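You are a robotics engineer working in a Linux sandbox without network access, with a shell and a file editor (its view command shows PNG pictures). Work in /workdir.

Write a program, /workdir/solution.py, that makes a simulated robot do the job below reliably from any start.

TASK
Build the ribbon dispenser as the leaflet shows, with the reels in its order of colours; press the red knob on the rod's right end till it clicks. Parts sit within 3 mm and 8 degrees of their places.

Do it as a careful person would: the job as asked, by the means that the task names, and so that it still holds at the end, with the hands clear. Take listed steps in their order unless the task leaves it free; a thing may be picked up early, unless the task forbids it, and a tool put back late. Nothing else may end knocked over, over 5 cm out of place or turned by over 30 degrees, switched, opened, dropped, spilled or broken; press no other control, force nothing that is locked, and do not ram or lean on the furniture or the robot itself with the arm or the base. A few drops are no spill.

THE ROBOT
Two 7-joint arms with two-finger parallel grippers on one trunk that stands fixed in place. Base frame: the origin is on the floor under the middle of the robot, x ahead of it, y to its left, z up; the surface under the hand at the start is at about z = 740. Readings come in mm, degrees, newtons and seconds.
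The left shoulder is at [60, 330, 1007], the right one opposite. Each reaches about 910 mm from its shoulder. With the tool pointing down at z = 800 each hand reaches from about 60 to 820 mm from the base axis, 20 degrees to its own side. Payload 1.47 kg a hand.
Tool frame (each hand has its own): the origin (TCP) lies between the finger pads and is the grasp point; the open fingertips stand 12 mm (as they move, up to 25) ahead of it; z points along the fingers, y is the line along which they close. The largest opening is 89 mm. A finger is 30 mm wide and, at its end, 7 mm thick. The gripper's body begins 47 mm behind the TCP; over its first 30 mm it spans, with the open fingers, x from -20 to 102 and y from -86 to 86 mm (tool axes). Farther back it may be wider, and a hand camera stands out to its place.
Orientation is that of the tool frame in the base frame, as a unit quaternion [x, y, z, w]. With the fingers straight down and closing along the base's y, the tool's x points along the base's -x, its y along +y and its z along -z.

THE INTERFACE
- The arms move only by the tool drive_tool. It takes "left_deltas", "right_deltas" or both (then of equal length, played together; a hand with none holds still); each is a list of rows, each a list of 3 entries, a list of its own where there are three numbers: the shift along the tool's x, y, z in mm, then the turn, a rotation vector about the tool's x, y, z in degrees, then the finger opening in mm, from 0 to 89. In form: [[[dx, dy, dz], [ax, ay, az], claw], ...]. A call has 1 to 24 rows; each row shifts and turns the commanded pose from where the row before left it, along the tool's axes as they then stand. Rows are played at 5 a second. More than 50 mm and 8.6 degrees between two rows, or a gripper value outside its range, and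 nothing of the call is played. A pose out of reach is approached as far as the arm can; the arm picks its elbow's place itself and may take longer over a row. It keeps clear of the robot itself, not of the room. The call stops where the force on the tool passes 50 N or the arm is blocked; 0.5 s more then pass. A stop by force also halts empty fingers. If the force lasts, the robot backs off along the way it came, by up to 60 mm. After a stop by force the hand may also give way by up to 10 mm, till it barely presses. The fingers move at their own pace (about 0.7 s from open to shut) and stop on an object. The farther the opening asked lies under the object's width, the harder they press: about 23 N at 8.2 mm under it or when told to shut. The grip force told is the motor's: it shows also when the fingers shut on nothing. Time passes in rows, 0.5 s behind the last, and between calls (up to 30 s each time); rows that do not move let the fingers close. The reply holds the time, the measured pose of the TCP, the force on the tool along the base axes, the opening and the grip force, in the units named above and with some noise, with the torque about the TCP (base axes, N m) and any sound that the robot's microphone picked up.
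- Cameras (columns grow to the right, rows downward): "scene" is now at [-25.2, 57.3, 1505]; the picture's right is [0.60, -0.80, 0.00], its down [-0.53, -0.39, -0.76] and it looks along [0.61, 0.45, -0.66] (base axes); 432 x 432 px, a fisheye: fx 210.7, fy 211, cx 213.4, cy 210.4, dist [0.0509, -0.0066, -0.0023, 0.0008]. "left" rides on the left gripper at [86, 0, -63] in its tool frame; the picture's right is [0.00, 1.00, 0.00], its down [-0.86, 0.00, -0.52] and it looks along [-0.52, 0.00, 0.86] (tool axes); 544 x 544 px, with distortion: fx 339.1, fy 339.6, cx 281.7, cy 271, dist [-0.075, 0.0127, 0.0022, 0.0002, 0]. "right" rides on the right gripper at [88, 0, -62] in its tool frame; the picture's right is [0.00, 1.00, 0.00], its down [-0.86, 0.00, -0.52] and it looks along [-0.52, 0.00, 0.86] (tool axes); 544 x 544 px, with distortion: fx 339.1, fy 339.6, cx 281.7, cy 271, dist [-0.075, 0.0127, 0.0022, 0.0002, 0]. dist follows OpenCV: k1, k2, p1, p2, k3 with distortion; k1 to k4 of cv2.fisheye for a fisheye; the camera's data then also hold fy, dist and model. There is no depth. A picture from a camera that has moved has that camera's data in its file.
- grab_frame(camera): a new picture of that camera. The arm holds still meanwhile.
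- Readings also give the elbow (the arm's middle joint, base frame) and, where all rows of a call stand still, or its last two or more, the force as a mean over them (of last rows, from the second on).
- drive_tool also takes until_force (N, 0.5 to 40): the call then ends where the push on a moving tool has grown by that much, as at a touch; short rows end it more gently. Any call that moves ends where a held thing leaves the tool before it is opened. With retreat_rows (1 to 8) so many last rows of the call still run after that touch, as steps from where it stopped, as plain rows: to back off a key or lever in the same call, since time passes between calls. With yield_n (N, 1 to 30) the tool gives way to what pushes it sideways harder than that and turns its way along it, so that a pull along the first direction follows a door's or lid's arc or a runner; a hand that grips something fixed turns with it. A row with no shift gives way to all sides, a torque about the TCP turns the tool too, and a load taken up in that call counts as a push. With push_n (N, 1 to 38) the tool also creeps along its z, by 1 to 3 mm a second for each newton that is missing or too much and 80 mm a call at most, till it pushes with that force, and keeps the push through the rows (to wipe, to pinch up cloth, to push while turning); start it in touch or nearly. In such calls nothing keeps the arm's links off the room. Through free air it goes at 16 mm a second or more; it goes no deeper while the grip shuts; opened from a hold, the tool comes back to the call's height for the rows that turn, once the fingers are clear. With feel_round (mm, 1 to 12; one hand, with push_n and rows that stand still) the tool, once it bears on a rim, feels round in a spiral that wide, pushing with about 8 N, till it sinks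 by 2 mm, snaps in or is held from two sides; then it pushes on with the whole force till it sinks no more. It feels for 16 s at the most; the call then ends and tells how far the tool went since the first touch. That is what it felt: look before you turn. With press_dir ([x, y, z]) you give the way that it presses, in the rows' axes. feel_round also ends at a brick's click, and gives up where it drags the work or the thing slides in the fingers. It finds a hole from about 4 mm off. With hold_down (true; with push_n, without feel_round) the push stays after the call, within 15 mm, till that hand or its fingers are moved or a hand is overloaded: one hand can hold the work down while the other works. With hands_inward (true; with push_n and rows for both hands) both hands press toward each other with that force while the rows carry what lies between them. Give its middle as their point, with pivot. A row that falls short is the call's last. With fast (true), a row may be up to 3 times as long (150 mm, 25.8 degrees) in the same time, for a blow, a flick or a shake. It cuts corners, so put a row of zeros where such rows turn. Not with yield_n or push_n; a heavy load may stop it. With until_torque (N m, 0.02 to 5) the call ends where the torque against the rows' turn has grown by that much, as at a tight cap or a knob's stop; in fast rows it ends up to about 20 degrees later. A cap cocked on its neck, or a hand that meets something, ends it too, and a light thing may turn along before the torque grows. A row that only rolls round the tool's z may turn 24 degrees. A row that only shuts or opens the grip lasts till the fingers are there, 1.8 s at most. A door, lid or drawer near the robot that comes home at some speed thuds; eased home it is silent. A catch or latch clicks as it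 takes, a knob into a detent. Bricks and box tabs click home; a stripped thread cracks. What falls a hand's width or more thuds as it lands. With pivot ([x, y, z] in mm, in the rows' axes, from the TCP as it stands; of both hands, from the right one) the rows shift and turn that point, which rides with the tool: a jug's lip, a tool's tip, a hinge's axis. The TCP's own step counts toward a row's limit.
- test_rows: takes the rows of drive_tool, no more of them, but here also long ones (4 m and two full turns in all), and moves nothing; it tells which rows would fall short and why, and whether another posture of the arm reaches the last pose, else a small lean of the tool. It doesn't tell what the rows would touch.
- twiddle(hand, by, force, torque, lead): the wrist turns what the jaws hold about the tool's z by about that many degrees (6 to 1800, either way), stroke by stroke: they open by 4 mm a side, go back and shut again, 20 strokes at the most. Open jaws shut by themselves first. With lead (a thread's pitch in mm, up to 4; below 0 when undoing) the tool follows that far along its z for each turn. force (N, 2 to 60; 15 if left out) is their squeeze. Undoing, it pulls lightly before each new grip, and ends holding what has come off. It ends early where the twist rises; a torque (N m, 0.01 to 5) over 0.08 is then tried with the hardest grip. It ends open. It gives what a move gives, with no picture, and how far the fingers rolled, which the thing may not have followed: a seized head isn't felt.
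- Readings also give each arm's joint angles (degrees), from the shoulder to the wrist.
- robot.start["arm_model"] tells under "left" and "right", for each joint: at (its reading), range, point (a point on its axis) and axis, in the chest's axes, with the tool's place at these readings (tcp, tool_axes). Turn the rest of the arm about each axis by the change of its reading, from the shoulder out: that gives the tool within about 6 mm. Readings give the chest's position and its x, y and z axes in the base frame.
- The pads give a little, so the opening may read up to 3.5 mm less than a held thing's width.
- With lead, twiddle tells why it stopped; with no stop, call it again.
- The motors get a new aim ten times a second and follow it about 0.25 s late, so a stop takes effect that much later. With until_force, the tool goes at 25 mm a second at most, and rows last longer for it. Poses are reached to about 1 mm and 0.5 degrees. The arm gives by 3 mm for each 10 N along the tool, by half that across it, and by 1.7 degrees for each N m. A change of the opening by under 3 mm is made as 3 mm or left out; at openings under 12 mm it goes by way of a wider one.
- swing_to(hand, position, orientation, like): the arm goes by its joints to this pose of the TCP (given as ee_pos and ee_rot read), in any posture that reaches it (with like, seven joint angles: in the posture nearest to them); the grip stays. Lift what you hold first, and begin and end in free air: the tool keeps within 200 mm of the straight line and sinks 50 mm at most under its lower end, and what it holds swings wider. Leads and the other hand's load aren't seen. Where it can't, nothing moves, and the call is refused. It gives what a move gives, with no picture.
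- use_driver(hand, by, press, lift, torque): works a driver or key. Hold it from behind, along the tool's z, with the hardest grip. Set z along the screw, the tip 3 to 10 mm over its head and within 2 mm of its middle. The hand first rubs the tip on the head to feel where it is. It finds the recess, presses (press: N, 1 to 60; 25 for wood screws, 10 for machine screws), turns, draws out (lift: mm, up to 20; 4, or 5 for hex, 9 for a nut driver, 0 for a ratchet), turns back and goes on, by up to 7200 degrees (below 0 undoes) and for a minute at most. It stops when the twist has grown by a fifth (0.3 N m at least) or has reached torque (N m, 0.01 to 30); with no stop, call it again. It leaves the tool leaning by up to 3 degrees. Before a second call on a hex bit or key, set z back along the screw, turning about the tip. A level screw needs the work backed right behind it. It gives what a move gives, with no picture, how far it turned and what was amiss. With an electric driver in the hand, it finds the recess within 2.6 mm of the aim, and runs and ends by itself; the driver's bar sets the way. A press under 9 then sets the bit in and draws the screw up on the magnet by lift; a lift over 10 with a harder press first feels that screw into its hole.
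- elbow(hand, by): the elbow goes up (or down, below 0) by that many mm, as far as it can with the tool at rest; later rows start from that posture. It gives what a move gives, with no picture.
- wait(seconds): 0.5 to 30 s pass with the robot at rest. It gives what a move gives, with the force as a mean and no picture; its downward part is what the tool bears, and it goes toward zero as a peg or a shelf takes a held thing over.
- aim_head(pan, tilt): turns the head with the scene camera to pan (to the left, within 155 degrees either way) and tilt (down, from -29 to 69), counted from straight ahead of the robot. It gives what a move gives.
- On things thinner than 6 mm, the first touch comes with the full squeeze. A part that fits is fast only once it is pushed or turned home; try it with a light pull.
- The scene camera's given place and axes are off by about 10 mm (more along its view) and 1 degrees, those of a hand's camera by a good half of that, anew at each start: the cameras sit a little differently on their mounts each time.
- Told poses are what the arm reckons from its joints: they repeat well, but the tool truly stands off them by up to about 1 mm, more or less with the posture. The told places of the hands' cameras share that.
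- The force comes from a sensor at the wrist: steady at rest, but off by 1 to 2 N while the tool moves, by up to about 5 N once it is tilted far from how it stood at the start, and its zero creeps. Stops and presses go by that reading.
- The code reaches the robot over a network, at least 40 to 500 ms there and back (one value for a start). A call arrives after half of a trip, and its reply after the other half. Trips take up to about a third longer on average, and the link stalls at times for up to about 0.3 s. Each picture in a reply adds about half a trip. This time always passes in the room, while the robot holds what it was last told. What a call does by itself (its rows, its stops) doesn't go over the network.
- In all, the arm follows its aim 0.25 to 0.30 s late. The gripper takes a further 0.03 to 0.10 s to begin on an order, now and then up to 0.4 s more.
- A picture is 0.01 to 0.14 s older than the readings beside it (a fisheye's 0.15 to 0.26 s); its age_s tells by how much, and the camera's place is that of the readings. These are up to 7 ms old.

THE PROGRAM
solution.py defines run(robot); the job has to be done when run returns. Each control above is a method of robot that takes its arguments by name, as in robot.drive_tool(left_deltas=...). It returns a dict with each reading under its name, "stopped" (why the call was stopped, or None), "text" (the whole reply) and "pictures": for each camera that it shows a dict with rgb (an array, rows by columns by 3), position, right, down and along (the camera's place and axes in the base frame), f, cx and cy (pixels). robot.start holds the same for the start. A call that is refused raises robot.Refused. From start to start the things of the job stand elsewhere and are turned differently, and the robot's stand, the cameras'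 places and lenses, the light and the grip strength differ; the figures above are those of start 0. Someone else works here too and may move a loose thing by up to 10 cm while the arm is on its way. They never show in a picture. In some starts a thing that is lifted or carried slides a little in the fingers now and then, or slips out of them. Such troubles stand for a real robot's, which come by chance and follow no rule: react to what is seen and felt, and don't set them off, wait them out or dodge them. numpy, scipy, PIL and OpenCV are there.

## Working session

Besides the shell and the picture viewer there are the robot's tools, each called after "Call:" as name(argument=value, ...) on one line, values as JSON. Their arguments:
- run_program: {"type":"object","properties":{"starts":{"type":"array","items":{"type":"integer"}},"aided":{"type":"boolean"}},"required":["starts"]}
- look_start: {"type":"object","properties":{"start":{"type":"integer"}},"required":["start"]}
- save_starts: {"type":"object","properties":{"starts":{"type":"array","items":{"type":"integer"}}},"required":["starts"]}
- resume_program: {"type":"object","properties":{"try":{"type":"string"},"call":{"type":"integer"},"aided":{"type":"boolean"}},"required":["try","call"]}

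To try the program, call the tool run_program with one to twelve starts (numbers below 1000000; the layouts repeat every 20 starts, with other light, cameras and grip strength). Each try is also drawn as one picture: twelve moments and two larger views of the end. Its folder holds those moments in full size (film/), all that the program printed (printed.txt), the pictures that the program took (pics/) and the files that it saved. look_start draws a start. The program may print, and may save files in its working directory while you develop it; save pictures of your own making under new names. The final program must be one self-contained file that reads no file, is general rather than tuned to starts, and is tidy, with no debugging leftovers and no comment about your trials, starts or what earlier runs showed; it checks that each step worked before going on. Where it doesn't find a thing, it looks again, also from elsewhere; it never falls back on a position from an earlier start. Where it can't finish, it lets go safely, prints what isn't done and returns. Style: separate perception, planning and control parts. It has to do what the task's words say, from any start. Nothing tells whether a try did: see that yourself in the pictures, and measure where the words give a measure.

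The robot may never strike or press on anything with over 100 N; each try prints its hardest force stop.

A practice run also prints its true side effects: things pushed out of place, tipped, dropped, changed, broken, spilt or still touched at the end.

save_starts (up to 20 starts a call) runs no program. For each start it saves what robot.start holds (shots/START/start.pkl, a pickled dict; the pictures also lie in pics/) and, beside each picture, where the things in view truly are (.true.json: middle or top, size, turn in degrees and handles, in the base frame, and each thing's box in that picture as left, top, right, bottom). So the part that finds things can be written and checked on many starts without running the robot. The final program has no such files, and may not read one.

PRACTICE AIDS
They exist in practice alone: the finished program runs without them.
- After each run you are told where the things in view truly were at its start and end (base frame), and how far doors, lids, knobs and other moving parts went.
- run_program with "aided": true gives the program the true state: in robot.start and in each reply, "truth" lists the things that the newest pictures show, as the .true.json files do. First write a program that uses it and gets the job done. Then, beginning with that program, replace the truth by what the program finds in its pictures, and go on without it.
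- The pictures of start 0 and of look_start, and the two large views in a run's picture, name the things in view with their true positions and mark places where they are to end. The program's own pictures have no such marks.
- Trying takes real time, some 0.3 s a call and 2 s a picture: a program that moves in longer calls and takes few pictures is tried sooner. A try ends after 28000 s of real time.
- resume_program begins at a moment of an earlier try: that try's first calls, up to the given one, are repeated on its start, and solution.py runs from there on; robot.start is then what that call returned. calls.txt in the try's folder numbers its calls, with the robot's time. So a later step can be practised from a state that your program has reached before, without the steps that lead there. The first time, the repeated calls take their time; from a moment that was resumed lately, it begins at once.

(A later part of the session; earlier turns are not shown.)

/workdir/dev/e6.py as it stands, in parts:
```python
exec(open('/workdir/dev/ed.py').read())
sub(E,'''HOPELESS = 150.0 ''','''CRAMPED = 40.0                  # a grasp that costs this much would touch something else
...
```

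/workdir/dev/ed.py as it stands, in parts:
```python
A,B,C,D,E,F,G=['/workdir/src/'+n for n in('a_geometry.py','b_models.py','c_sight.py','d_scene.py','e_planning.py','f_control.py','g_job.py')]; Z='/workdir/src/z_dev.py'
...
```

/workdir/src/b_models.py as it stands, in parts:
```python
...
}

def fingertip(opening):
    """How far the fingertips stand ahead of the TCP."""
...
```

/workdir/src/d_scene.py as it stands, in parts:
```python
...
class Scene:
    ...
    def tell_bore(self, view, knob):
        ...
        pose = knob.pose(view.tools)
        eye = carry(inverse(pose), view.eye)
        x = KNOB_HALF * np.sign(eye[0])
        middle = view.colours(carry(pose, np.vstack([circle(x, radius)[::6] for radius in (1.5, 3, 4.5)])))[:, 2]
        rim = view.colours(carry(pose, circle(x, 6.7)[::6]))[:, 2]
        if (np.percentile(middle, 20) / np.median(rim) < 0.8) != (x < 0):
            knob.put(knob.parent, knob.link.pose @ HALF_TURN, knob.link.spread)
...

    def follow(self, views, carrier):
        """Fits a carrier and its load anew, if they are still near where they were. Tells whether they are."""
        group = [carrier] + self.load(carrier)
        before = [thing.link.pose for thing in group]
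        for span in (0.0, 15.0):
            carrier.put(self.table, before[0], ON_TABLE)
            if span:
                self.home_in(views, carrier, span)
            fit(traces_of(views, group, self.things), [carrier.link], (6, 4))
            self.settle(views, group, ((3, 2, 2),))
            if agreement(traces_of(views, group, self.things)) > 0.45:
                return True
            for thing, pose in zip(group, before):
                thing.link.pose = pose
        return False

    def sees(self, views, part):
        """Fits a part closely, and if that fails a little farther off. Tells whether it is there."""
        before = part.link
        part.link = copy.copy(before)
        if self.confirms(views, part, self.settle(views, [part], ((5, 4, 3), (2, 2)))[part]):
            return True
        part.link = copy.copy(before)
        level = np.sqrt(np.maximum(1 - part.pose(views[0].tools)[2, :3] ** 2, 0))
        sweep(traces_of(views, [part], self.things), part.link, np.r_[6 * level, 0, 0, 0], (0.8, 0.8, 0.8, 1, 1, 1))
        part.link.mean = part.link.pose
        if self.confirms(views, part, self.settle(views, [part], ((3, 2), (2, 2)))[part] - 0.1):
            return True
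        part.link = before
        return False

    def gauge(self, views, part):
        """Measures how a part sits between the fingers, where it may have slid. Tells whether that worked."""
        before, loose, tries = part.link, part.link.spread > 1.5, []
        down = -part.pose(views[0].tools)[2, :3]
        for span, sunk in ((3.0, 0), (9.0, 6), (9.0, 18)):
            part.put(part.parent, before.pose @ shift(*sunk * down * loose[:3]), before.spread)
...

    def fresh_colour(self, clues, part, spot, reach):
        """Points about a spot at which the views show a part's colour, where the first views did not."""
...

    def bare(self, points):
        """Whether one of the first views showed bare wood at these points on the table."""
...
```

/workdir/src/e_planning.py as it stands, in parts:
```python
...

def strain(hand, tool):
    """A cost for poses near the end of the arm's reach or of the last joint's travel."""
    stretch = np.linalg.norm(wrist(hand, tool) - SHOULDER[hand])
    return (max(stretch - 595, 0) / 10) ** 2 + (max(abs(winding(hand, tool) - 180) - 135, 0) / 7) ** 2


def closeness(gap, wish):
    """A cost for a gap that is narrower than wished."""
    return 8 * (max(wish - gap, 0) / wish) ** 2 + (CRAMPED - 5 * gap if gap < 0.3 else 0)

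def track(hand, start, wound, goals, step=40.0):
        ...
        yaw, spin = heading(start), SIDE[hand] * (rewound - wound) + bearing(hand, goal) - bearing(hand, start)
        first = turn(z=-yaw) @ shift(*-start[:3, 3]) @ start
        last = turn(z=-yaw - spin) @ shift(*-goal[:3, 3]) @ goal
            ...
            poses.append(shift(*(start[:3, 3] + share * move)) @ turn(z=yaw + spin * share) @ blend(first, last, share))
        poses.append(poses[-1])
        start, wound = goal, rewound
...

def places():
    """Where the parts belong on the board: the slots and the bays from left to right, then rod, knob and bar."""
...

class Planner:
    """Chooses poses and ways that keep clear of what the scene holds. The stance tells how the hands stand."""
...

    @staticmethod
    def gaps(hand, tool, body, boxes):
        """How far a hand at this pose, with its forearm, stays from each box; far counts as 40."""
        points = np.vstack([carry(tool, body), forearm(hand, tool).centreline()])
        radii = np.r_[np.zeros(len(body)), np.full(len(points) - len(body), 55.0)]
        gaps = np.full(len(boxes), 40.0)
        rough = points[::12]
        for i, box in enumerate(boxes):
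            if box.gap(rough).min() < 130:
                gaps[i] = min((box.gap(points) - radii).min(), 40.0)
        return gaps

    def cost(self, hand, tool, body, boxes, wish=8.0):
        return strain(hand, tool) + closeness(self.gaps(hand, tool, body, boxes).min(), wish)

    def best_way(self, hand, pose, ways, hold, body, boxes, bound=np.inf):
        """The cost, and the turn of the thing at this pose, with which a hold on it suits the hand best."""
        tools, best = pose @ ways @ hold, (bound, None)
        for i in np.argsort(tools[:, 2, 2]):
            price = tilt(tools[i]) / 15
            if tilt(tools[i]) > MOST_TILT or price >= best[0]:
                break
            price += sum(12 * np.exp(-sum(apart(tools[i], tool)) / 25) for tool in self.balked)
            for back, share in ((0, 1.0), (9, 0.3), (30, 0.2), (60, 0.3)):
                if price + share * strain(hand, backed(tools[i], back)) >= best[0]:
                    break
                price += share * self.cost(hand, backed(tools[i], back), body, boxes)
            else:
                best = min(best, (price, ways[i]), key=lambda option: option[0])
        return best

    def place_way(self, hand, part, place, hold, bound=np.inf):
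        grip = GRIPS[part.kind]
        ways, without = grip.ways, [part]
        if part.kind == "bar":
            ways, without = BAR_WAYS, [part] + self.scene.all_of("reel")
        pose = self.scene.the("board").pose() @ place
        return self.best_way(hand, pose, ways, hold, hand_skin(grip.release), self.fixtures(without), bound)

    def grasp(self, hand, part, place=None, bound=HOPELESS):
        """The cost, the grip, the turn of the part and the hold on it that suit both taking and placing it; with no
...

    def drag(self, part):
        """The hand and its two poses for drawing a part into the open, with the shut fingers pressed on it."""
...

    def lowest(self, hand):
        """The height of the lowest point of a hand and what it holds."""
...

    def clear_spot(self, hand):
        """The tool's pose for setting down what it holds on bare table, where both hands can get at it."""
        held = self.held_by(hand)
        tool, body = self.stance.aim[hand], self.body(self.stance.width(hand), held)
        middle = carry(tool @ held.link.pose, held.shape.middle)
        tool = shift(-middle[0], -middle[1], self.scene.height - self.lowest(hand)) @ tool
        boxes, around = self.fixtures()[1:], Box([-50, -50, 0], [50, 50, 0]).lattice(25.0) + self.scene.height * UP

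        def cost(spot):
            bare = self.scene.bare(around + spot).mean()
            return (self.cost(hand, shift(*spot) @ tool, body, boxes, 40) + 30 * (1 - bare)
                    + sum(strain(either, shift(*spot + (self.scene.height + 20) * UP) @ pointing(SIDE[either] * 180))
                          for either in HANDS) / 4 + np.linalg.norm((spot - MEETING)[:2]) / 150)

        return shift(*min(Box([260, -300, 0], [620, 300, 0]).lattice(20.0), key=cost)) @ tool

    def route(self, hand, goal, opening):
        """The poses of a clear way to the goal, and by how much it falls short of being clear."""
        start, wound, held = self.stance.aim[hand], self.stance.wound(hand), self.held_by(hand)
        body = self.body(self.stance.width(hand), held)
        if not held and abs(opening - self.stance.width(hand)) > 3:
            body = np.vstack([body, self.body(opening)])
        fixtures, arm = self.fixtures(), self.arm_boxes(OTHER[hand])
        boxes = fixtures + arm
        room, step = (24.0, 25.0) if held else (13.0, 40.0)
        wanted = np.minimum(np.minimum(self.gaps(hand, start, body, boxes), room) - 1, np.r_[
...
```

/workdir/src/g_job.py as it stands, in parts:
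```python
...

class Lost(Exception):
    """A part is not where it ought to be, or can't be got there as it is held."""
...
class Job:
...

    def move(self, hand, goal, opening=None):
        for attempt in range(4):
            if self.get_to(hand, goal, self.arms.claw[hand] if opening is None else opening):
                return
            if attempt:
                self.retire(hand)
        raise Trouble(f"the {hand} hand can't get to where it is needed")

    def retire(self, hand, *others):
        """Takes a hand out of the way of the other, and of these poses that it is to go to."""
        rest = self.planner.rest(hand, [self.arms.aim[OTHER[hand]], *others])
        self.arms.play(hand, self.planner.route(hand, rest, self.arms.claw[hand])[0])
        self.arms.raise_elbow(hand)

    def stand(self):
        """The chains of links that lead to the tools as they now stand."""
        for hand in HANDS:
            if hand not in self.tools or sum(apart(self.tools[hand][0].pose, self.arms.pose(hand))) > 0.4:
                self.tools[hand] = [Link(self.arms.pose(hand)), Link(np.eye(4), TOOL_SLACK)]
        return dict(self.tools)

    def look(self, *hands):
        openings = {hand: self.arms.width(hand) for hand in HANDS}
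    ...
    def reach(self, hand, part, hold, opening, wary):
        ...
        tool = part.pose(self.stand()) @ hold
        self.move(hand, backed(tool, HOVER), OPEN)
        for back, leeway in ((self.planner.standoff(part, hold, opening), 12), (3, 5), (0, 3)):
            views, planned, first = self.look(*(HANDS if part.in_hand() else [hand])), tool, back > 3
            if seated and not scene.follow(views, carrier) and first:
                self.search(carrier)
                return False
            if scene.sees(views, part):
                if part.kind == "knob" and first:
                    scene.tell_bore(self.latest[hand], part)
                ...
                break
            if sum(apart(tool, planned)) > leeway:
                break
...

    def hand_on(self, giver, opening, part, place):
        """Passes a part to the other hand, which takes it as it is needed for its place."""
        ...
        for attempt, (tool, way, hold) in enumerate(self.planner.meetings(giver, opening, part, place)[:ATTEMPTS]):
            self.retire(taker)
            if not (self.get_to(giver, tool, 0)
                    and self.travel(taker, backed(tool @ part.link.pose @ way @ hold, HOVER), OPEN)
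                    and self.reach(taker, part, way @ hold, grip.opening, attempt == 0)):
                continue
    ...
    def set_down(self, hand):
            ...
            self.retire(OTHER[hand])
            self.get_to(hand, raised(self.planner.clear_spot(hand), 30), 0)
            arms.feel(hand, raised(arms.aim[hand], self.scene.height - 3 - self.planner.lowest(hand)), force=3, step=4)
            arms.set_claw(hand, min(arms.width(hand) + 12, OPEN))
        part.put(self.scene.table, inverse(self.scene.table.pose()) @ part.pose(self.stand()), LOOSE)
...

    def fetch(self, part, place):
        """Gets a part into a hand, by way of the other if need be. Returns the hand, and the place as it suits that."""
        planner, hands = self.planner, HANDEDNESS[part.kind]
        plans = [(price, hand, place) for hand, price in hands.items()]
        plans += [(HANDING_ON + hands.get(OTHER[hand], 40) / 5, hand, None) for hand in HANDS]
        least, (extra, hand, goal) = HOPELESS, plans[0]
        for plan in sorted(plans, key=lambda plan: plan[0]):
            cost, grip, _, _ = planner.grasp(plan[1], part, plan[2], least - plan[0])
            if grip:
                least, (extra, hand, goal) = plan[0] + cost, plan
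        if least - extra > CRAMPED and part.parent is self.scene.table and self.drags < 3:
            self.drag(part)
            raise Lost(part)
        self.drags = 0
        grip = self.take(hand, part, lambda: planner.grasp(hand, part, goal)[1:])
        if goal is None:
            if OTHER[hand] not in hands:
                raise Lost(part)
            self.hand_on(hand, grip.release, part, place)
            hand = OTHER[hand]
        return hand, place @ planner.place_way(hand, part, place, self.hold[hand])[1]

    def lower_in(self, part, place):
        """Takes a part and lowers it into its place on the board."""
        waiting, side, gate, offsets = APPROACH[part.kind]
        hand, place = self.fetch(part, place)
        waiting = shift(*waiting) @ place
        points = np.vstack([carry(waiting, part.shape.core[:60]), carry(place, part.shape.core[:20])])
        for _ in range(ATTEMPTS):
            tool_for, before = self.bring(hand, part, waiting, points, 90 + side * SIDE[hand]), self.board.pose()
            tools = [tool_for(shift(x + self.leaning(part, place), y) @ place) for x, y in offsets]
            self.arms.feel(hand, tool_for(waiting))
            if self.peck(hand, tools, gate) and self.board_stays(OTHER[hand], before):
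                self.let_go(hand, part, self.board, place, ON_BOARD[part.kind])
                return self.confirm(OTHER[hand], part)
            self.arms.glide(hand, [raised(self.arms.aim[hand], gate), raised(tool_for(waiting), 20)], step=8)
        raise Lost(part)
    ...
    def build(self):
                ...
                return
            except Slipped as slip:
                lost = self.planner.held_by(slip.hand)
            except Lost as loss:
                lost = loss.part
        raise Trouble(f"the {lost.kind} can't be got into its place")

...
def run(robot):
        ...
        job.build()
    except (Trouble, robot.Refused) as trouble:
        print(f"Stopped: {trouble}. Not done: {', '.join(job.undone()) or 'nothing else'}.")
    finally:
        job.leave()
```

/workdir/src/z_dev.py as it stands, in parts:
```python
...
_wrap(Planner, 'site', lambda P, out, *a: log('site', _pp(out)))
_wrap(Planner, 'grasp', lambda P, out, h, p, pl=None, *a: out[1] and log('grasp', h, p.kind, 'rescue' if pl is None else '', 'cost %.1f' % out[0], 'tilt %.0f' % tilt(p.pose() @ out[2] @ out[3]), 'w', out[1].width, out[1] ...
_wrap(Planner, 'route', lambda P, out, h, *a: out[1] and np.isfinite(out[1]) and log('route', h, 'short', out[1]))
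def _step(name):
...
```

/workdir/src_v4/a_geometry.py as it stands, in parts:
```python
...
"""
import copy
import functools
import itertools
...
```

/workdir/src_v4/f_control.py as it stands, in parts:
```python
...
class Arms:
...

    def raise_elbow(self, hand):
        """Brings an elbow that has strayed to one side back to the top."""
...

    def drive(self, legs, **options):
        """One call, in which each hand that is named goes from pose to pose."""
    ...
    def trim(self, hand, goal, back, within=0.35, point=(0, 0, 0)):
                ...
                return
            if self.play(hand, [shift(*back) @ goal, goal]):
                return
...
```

```bash
cd /workdir; cp -r src src_v5; cat dev/ed.py; cat > dev/e7.py <<'E'
exec(open('/workdir/dev/ed.py').read())
# ---- models: places move here
s=open(E).read(); a=s.index('def places():'); b=s.index('class Planner:'); places=s[a:b]; open(E,'w').write(s[:a]+s[b:])
sub(B,'def fingertip(opening):',places+'def fingertip(opening):')
# ---- planning
block(E,'def strain(hand, tool):','def closeness','''def strain(hand, tool):
    """A cost for poses near the end of the arm's reach or of the last joint's travel, or with the wrist straight."""
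    end = wrist(hand, tool)
    stretch, bend = np.linalg.norm(end - SHOULDER[hand]), angle_between(end - high_elbow(hand, tool), tool[:3, 2])
    excess = (stretch - 595) / 10, (abs(winding(hand, tool) - 180) - 135) / 7, (32 - bend) / 4
    return sum(max(over, 0) ** 2 for over in excess)


''')
block(E,'        first = turn(z=-yaw) @ shift','        poses.append(poses[-1])','''        first = shift(*-start[:3, 3]) @ start @ inverse(pointing(yaw))
        last = shift(*-goal[:3, 3]) @ goal @ inverse(pointing(yaw + spin))
        move = goal[:3, 3] - start[:3, 3]
        count = int(np.ceil(max(np.linalg.norm(move) / step, (abs(spin) + apart(first, last)[1]) / 8, 1)))
        for share in np.arange(1, count + 1) / count:
            lean = blend(first, last, share)
            poses.append(shift(*(start[:3, 3] + share * move)) @ lean @ pointing(yaw + spin * share))
''')
sub(E,'class Planner:','''def beside(part, first, widths, handovers):
    """Those of the handovers that leave room for a hand with this first hold, the dearer the less they leave."""
    boxes = [box.at(first) for width in widths for box in hand_boxes(width)]
    for price, way, hold in handovers:
        if angle_between(first[:3, 2], (way @ hold)[:3, 2]) < 2 * MOST_TILT:
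            points = carry(way @ hold, hand_skin(GRIPS[part.kind].opening))
            if all(box.gap(points).min() > 1 for box in boxes):
                yield price + closeness(min(box.gap(points).min() for box in boxes), 10), way, hold


class Planner:''')
block(E,'    def grasp(self, hand, part, place=None','    def drag(self','''    def grasp(self, hand, part, grips, sequel, bound):
        """The cost, the grip, the turn of the part and the hold on it that are best, with the cost of their sequel."""
        best, boxes = (bound, None, None, None), self.fixtures([part])
        for grip in grips:
            body = hand_skin(grip.opening, grip.width)
            for price, hold in grip.holds:
                if price >= best[0]:
                    break
                cost, way = self.best_way(hand, part.pose(), grip.ways, hold, body, boxes, best[0] - price)
                if way is not None:
                    cost += price + sequel(grip, hold, best[0] - price - cost) + 1e-6
                    best = min(best, (cost, grip, way, hold), key=lambda option: option[0])
        return best

    def direct(self, hand, part, place, bound=HOPELESS):
        """The grasp that best suits both taking a part and putting it in its place."""
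        return self.grasp(hand, part, [GRIPS[part.kind]],
                          lambda _, hold, left: self.place_way(hand, part, place, hold, left)[0], bound)

    def rescue(self, hand, part, handovers, bound=HOPELESS):
        """The best grasp for just taking a part up; if it can be, such that one of the handovers can follow."""
        def sequel(grip, hold, _):
            if not fits(part, hold, grip.width):
                return np.inf
            return 25 if handovers and not any(beside(part, hold, (grip.width, grip.release), handovers)) else 0

        return self.grasp(hand, part, rescues(part), sequel, bound)

    def handovers(self, taker, part, place):
        """Costs, turns of a part and holds with which a hand could take it over and put it in its place."""
        grip = GRIPS[part.kind]
        priced = [(price + self.place_way(taker, part, place, hold, 20.0)[0], hold) for price, hold in grip.holds]
        return [(price, way, hold) for price, hold in priced if price < 20
                for way in grip.ways[::max(1, len(grip.ways) // 24)]]

    def meetings(self, giver, opening, part, handovers):
        """Ways to hand a part on, the best first: the giver's pose, the taker's turn of the part and its hold."""
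        taker, first, options = OTHER[giver], inverse(part.link.pose), []
        for price, way, hold in beside(part, first, (self.stance.width(giver), opening), handovers):
            second = way @ hold
            across = backed(second, 150)[:3, 3] - backed(first, 150)[:3, 3]
            between = inverse(frame(part.shape.middle, across, first[:3, 2] + second[:3, 2]))
            for yaw in range(-60, 61, 20):
                pose = frame(MEETING + self.scene.height * UP, turn(z=yaw)[:3, 1] * SIDE[taker], -UP) @ between
                cost = (price + abs(yaw) / 20 + abs(tilt(pose @ first) - 45) / 15
                        + strain(giver, pose @ first) + strain(taker, pose @ second))
                options.append((cost, pose @ first, way, hold))
        return [option[1:] for option in sorted(options, key=lambda option: option[0])]

''')
block(E,'    def lowest(self, hand):','    def route(self','''    def clear_spot(self, hand):
        """The tool's pose for setting down what it holds on bare table, where both hands can get at it. A round thing
        is laid on its side."""
        held, tool = self.held_by(hand), self.stance.aim[hand]
        body = self.body(self.stance.width(hand), held)

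        def awkward(pose):
            fall = carry(pose @ held.link.pose, held.shape.points)[:, 2].min() - carry(pose, body)[:, 2].min()
            return abs((pose @ held.link.pose)[2, 0]) + fall / 40 + max(tilt(pose) - 45, 0) / 5 + tilt(pose) / 500

        if held.shape.flanks:
            tool = min((tool @ turn(y=angle) for angle in range(-90, 91, 5)), key=awkward)
        middle = carry(tool @ held.link.pose, held.shape.middle)
        tool = shift(-middle[0], -middle[1], self.scene.height - carry(tool, body)[:, 2].min()) @ tool
        boxes, around = self.fixtures()[1:], Box([-50, -50, 0], [50, 50, 0]).lattice(25.0) + self.scene.height * UP

        def cost(spot):
            over = shift(*spot + (self.scene.height + 20) * UP)
            return (self.cost(hand, shift(*spot) @ tool, body, boxes, 40) + np.linalg.norm((spot - MEETING)[:2]) / 150
                    + sum(strain(either, over @ pointing(180)) for either in HANDS) / 4
                    + 30 * (1 - self.scene.bare(around + spot).mean()))

        return shift(*min(Box([340, -300, 0], [620, 300, 0]).lattice(20.0), key=cost)) @ tool

''')
# ---- control
block(F,'    def raise_elbow','    def drive(','''    def elbow_off(self, hand):
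        """How far an elbow has strayed from the highest place that it could take."""
        return high_elbow(hand, self.aim[hand]) - self.reading[hand + "_elbow"]

    def raise_elbow(self, hand):
        if np.linalg.norm(self.elbow_off(hand)) > 70:
            self.reading = self.robot.elbow(hand=hand, by=float(np.clip(self.elbow_off(hand)[2] + 10, 10, 400)))
            self.check_holds()

    def awry(self, hand):
        """Whether an arm has got into a posture that leaves it little room: wrist turned over, or elbow down."""
        return abs(self.reading[hand + "_joint angles"][4]) > 110 or np.linalg.norm(self.elbow_off(hand)) > 200

    def swing(self, hand, pose):
        """Goes by the joints to a pose, in the arm's usual posture, if the robot finds a way."""
        like = [-SIDE[hand] * bearing(hand, pose), 0, 0, 110, 0, 60, winding(hand, pose) - 180]
        with contextlib.suppress(self.robot.Refused):
            self.reading = self.robot.swing_to(hand=hand, position=pose[:3, 3].tolist(), like=np.array(like).tolist(),
                                               orientation=Rotation.from_matrix(pose[:3, :3]).as_quat().tolist())
            self.aim[hand] = self.pose(hand)
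            self.check_holds()

''')
sub(A,'import copy\n','import contextlib\nimport copy\n')
sub(F,'if self.play(hand, [shift(*back) @ goal, goal]):','if self.play(hand, [shift(*back) @ goal, goal], until_force=10):')
# ---- scene
sub(D,'''        eye = carry(inverse(pose), view.eye)
        x = KNOB_HALF''','''        eye = unit(carry(inverse(pose), view.eye))
        x = KNOB_HALF''')
sub(D,'if (np.percentile(middle, 20) / np.median(rim) < 0.8) != (x < 0):','if abs(eye[0]) > 0.3 and (np.percentile(middle, 20) / np.median(rim) < 0.8) != (x < 0):')
block(D,'    def follow(self','    def sees(','''    def follow(self, views, carrier):
        """Fits a carrier and its load anew, if they are still near where they were. Tells whether they are."""
        group = [carrier] + self.load(carrier)
        before = [thing.link.pose for thing in group]
        share, best = 0.45, before
        for span in (0.0, 15.0):
            for thing, pose in zip(group, before):
                thing.link.pose = pose
            carrier.put(self.table, before[0], ON_TABLE)
            if span:
                self.home_in(views, carrier, span)
            fit(traces_of(views, group, self.things), [carrier.link], (6, 4))
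            self.settle(views, group, ((3, 2, 2),))
            share, best = max((share, best), (agreement(traces_of(views, group, self.things)),
                                              [thing.link.pose for thing in group]), key=lambda entry: entry[0])
            if share > (0.7 if carrier.kind in SEATS else 0.45):
                break
        for thing, pose in zip(group, best):
            thing.link.pose = pose
        return best is not before

    def reseat(self, holder):
        """Takes the parts in a holder to sit just as it has them, where it leaves them no play."""
        for part in self.load(holder):
            part.link.pose = part.link.mean @ twist(part.link.strayed() * (part.link.spread > 1.5))

    def swung(self, views, part):
        """Finds how far a part that is pinched has swung about the line between the fingers."""
        x, z, angle = np.mgrid[-8:9:2, -8:9:2, -50:51:2].reshape(3, -1)
        pivot = shift(z=fingertip(views[0].openings[part.parent]) - 5)
        poses = pivot @ twists(np.column_stack([x, 0 * x, z, 0 * x, angle, 0 * x])) @ inverse(pivot) @ part.link.pose
        traces, tool = traces_of(views, [part], self.things), pose_of(views[0].tools[part.parent])
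        support = sum(trace.support(tool @ poses).sum(axis=1) for trace in traces) - np.abs(angle) / 5
        part.put(part.parent, poses[support.argmax()], LOOSE)

''')
block(D,'    def fresh_colour','    def bare(','''    @staticmethod
    def coloured(points, masks):
        """For some hundreds of points, in how many of the views they lie on the mask."""
        pixels = [view.project(points.reshape(-1, 100, 3)) for view, _ in masks]
        hits = sum(pick(mask, at) for (_, mask), at in zip(masks, pixels))
        seen = sum(pick(np.ones_like(mask), at) for (_, mask), at in zip(masks, pixels))
        return (hits / np.maximum(seen, 2.5)).ravel()

    def stale(self, points, part):
        """How far the first views already showed a part's colour at the points, away from the holders."""
        masks = [(view, suits(hsv(view.balanced), part).astype(np.float32)) for view in self.first_views]
        share = self.coloured(points, masks)
        for holder in self.all_of(*SEATS):
            share[holder.shape.hull.at(holder.pose()).gap(points * [1, 1, 0] + self.height * UP) < 25] = 0
        return share

    def fresh_colour(self, clues, part, spot, reach):
        """Points about a spot at which the views show a part's colour, where the first views did not."""
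        points = np.random.default_rng(0).normal(size=(300000, 3)) * [reach, reach, 25]
        points = np.column_stack([spot[:2] + points[:, :2], self.height + np.abs(points[:, 2])])
        now = self.coloured(points, [(clue.view, clue.colour) for clue in clues])
        best = np.argsort(-now)[:20000]
        return points[best][np.argsort(self.stale(points[best], part) - now[best])[:500]]

    def niches(self, part):
        """Poses of a part in the free seats and places that it could have dropped into."""
        poses = [self.the("board").pose() @ place for place in (ALL_PLACES[part.kind] if part.shape.flanks else SLOTS)]
        poses += [self.the(holder).pose() @ seat for holder in SEATS for kinds, seat in SEATS[holder]
                  if part.kind in kinds]
        taken = [thing.pose() for thing in self.all_of(*IN_SEAT)
                 if thing is not part and thing.shape.flanks == part.shape.flanks]
        return [pose @ flip for pose in poses if all(apart(pose, other)[0] > 8 for other in taken)
                for flip in (np.eye(4), HALF_TURN)]

    def guesses(self, clues, part, spot, reach):
        """Poses that a lost part may have. The knob's outline tells little of its turn, so each turn is tried."""
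        poses, known = [], []
        for pose in hunt(clues, self.fresh_colour(clues, part, spot, reach), self.height):
            core = carry(pose, part.shape.core)
            if len(poses) < 6 and all(tree.query(core)[0].max() > 4 for tree in known):
                poses.append(pose)
                known.append(cKDTree(core))
        if part.kind == "knob":
            turns = [turn(z=yaw) for yaw in range(0, 360, 20)] + [turn(y=90), turn(y=-90)]
            poses += [shift(*poses[0][:3, 3]) @ way for way in turns]
        return poses + [pose for pose in self.niches(part) if np.linalg.norm(pose[:2, 3] - spot[:2]) < 1.5 * reach]

    def seek(self, views, part, spot, reach):
        """Looks for a part that may lie anyhow, about so far from a spot. Leaves it at the likeliest pose, and tells
        whether that is sure."""
        others = [thing for thing in self.things if thing is not part]
        clues, tries = [Clue(view, part, others) for view in views], []
        for pose in self.guesses(clues, part, spot, reach):
            part.put(self.table, inverse(self.table.pose()) @ pose, LOOSE)
            near = self.best_views(views, part, 4)
            share = self.settle(near, [part], ((4, 3), (3, 2, 2)))[part]
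            merit = np.mean([clue.score(part.pose()[None], 1.0) for clue in clues])
            old = self.stale(carry(part.pose(), part.shape.core[:100]), part).mean() > 0.4
            sure = self.confirms(near, part, share - (0.32 if old else 0.12))
            tries.append((share + merit - 0.3 * old, sure, part.link.pose))
        _, sure, pose = max(tries, key=lambda entry: entry[0])
        part.put(self.table, rolled(pose, UP) if part.shape.flanks else pose, LOOSE)
        if part.kind == "knob":
            self.tell_bore(max(near, key=lambda view: abs(unit(carry(inverse(part.pose()), view.eye))[0])), part)
        return sure

''')
# ---- job
block(G,'    def move(self, hand, goal','    def stand(self','''    def move(self, hand, goal, opening=None):
        """The same, and if need be by way of its place of rest."""
        for attempt in range(3):
            if self.get_to(hand, goal, self.arms.claw[hand] if opening is None else opening):
                return
            if attempt < 2:
                self.retire(hand)
        raise Stuck(hand)

    def retire(self, hand, *others):
        """Takes a hand out of the way of the other, and of these poses that it is to go to."""
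        arms, rest = self.arms, self.planner.rest(hand, [self.arms.aim[OTHER[hand]], *others])
        arms.play(hand, self.planner.route(hand, rest, arms.claw[hand])[0])
        arms.raise_elbow(hand)
        if arms.awry(hand):
            arms.glide(hand, [raised(arms.aim[hand], rest[2, 3] + 30 - arms.aim[hand][2, 3])])
            if arms.aim[hand][2, 3] > rest[2, 3] - 30:
                arms.swing(hand, raised(rest, 30))

''')
sub(G,'class Lost(Exception):','''class Stuck(Trouble):
    """A hand finds no way to a pose."""

    def __init__(self, hand):
        super().__init__(f"the {hand} hand can't get to where it is needed")
        self.hand = hand


class Lost(Exception):''')
sub(G,'''        self.move(hand, backed(tool, HOVER), OPEN)
        for back, leeway in''','''        try:
            self.move(hand, backed(tool, HOVER), OPEN)
        except Stuck:
            return False
        for back, leeway in''')
sub(G,'''            if scene.sees(views, part):
                if part.kind == "knob" and first:''','''            if part.in_hand() and first:
                scene.swung(views, part)
            if scene.sees(views, part):
                if part.kind == "knob" and first:''')
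sub(G,'if sum(apart(tool, planned)) > leeway:','if np.dot(apart(tool, planned), (1, 0.4)) > leeway:')
block(G,'    def hand_on(','            self.retire(taker)','''    def hand_on(self, giver, opening, part, handovers):
        """Passes a part to the other hand, which takes it as it is needed for its place."""
        arms, taker, grip = self.arms, OTHER[giver], GRIPS[part.kind]
        for attempt, rank in enumerate((0, 0, 1, 2, 3, 4)):
            meetings = self.planner.meetings(giver, opening, part, handovers)
            if len(meetings) <= rank:
                break
            tool, way, hold = meetings[rank]
''')
sub(G,'way @ hold, grip.opening, attempt == 0)):','way @ hold, grip.opening, wary=attempt < 2)):')
block(G,'''            self.get_to(hand, raised(self.planner.clear_spot''','''            arms.set_claw(hand, min(''','''            self.get_to(hand, raised(self.planner.clear_spot(hand), 30), 0)
            arms.feel(hand, raised(arms.aim[hand], self.scene.height + 10 - arms.aim[hand][2, 3]), force=3, step=4)
''')
block(G,'    def fetch(self','    def lower_in(','''    def fetch(self, part, place):
        """Gets a part into a hand, by way of the other if need be. Returns the hand, and the place as it suits that."""
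        planner, hands = self.planner, HANDEDNESS[part.kind]
        for hand in filter(self.arms.awry, HANDS):
            self.retire(hand)
        if part.parent.kind in SEATS:
            self.scene.reseat(part.parent)

        @functools.cache
        def handovers(taker):
            return planner.handovers(taker, part, place) if taker in hands and part.kind != "knob" else []

        def grasp(hand, direct, bound=HOPELESS):
            if direct:
                return planner.direct(hand, part, place, bound)
            return planner.rescue(hand, part, handovers(OTHER[hand]), bound)

        plans = sorted([(price, hand, True) for hand, price in hands.items()]
                       + [(HANDING_ON + hands.get(OTHER[hand], 40) / 5, hand, False) for hand in HANDS])
        least, (extra, hand, direct) = HOPELESS, plans[0]
        for price, *how in plans:
            if price < least:
                cost, grip, _, _ = grasp(*how, least - price)
                if grip:
                    least, extra, (hand, direct) = price + cost, price, how
        if least - extra > CRAMPED and part.parent is self.scene.table and self.drags < 3:
            self.drag(part)
            raise Lost(part)
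        self.drags = 0
        grip = self.take(hand, part, lambda: grasp(hand, direct)[1:])
        if not direct:
            self.hand_on(hand, grip.release, part, handovers(OTHER[hand]))
            hand = OTHER[hand]
        return hand, place @ planner.place_way(hand, part, place, self.hold[hand])[1]

''')
sub(G,'''            except Slipped as slip:
                lost = self.planner.held_by(slip.hand)
            except Lost as loss:
                lost = loss.part
        raise Trouble(f"the {lost.kind} can't be got into its place")''','''            except (Slipped, Stuck) as mishap:
                lost, reason = self.planner.held_by(mishap.hand) or self.planner.held_by(OTHER[mishap.hand]), mishap
            except Lost as mishap:
                lost, reason = mishap.part, mishap
        raise Trouble(f"too much has gone wrong, and now {reason}")''')
sub(G,'''    except (Trouble, robot.Refused) as trouble:
        print(f"Stopped: {trouble}. Not done: {', '.join(job.undone()) or 'nothing else'}.")
    finally:
        job.leave()''','''    except Exception as trouble:
        print(f"Stopped: {trouble}. Not done: {', '.join(job.undone()) or 'nothing else'}.")
    job.leave()''')
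sub(G,'''        for hand in HANDS:
            if self.planner.held_by(hand):
                self.set_down(hand)
        for hand in HANDS:
            self.retire(hand)''','''        for hand in HANDS:
            if self.planner.held_by(hand):
                with contextlib.suppress(Slipped):
                    self.set_down(hand)
        for hand in HANDS:
            self.retire(hand)''')
# ---- dev
block(Z,"_wrap(Planner, 'grasp'","_wrap(Planner, 'route'","""for _n in ('direct', 'rescue'): _wrap(Planner, _n, lambda P, out, h, p, *a, _n=_n: out[1] and log('grasp', h, p.kind, _n, 'cost %.1f' % out[0], 'tilt %.0f' % tilt(p.pose() @ out[2] @ out[3]), 'w', out[1].width, out[1].opening, 'hold', untwist(out[3] @ inverse(FINGERS_DOWN)).round()))
_wrap(Scene, 'swung', lambda S, out, v, p: log('swung', untwist(p.link.pose @ DEV['job'].hold[p.parent]).round(1)))
_wrap(Arms, 'swing', lambda A, out, h, p: log('SWING', h, np.round(A.reading[h + '_joint angles'])))
_bld = Job.build
def _build(j):
    try: _bld(j)
    except Trouble: raise
    except Exception: print(traceback.format_exc()[-700:]); raise
Job.build = _build
""")
E
python3 dev/e7.py && python3 dev/build.py final && python3 -c "import solution" && cat dev/lib.py | head -20
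```

```text
A,B,C,D,E,F,G=['/workdir/src/'+n for n in('a_geometry.py','b_models.py','c_sight.py','d_scene.py','e_planning.py','f_control.py','g_job.py')]; Z='/workdir/src/z_dev.py'
def sub(f,a,b):
    s=open(f).read(); assert a in s,a; open(f,'w').write(s.replace(a,b,1))
def block(f,a,b,new):
    s=open(f).read(); i=s.index(a); j=s.index(b,i) if b else len(s); open(f,'w').write(s[:i]+new+s[j:])
import sys,pickle,glob,time,os
for _f in sorted(glob.glob('/workdir/src/[a-y]_*.py')): exec(compile(open(_f).read(),_f,'exec'))
from PIL import Image
np.set_printoptions(precision=2,suppress=True,linewidth=200)
def toolpose(r,h):
    T=shift(*r[h+'_ee_pos']); T[:3,:3]=Rotation.from_quat(r[h+'_ee_rot']).as_matrix(); return T
def draw(v,traces,sc=2,rot=True):
    im=cv2.resize(v.rgb,None,fx=sc,fy=sc,interpolation=cv2.INTER_CUBIC)
    for t in traces:
        if t.view is v and len(t.points)>2:
            off,w=t.measure(2.5); _,uv,_=t.project()
            for p,o,c in zip(uv,off,w):
                cv2.circle(im,tuple(np.round((p+.5)*sc-.5).astype(int).tolist()),1 if sc>1.5 else 0,(0,255,0) if abs(o)<.8 and c>.3 else (255,0,255) if c>.3 else (0,160,255),-1)
    return np.ascontiguousarray(im[::-1,::-1]) if rot else im
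def tile(ims,cols,out='/workdir/pics/a.png'):
    h=max(i.shape[0] for i in ims); w=max(i.shape[1] for i in ims); W=np.zeros((h*((len(ims)+cols-1)//cols),w*cols,3),np.uint8)
    for k,i in enumerate(ims): W[k//cols*h:k//cols*h+i.shape[0],k%cols*w:k%cols*w+i.shape[1]]=i
    Image.fromarray(W).save(out)
def truth_of(s):
    T={}
```

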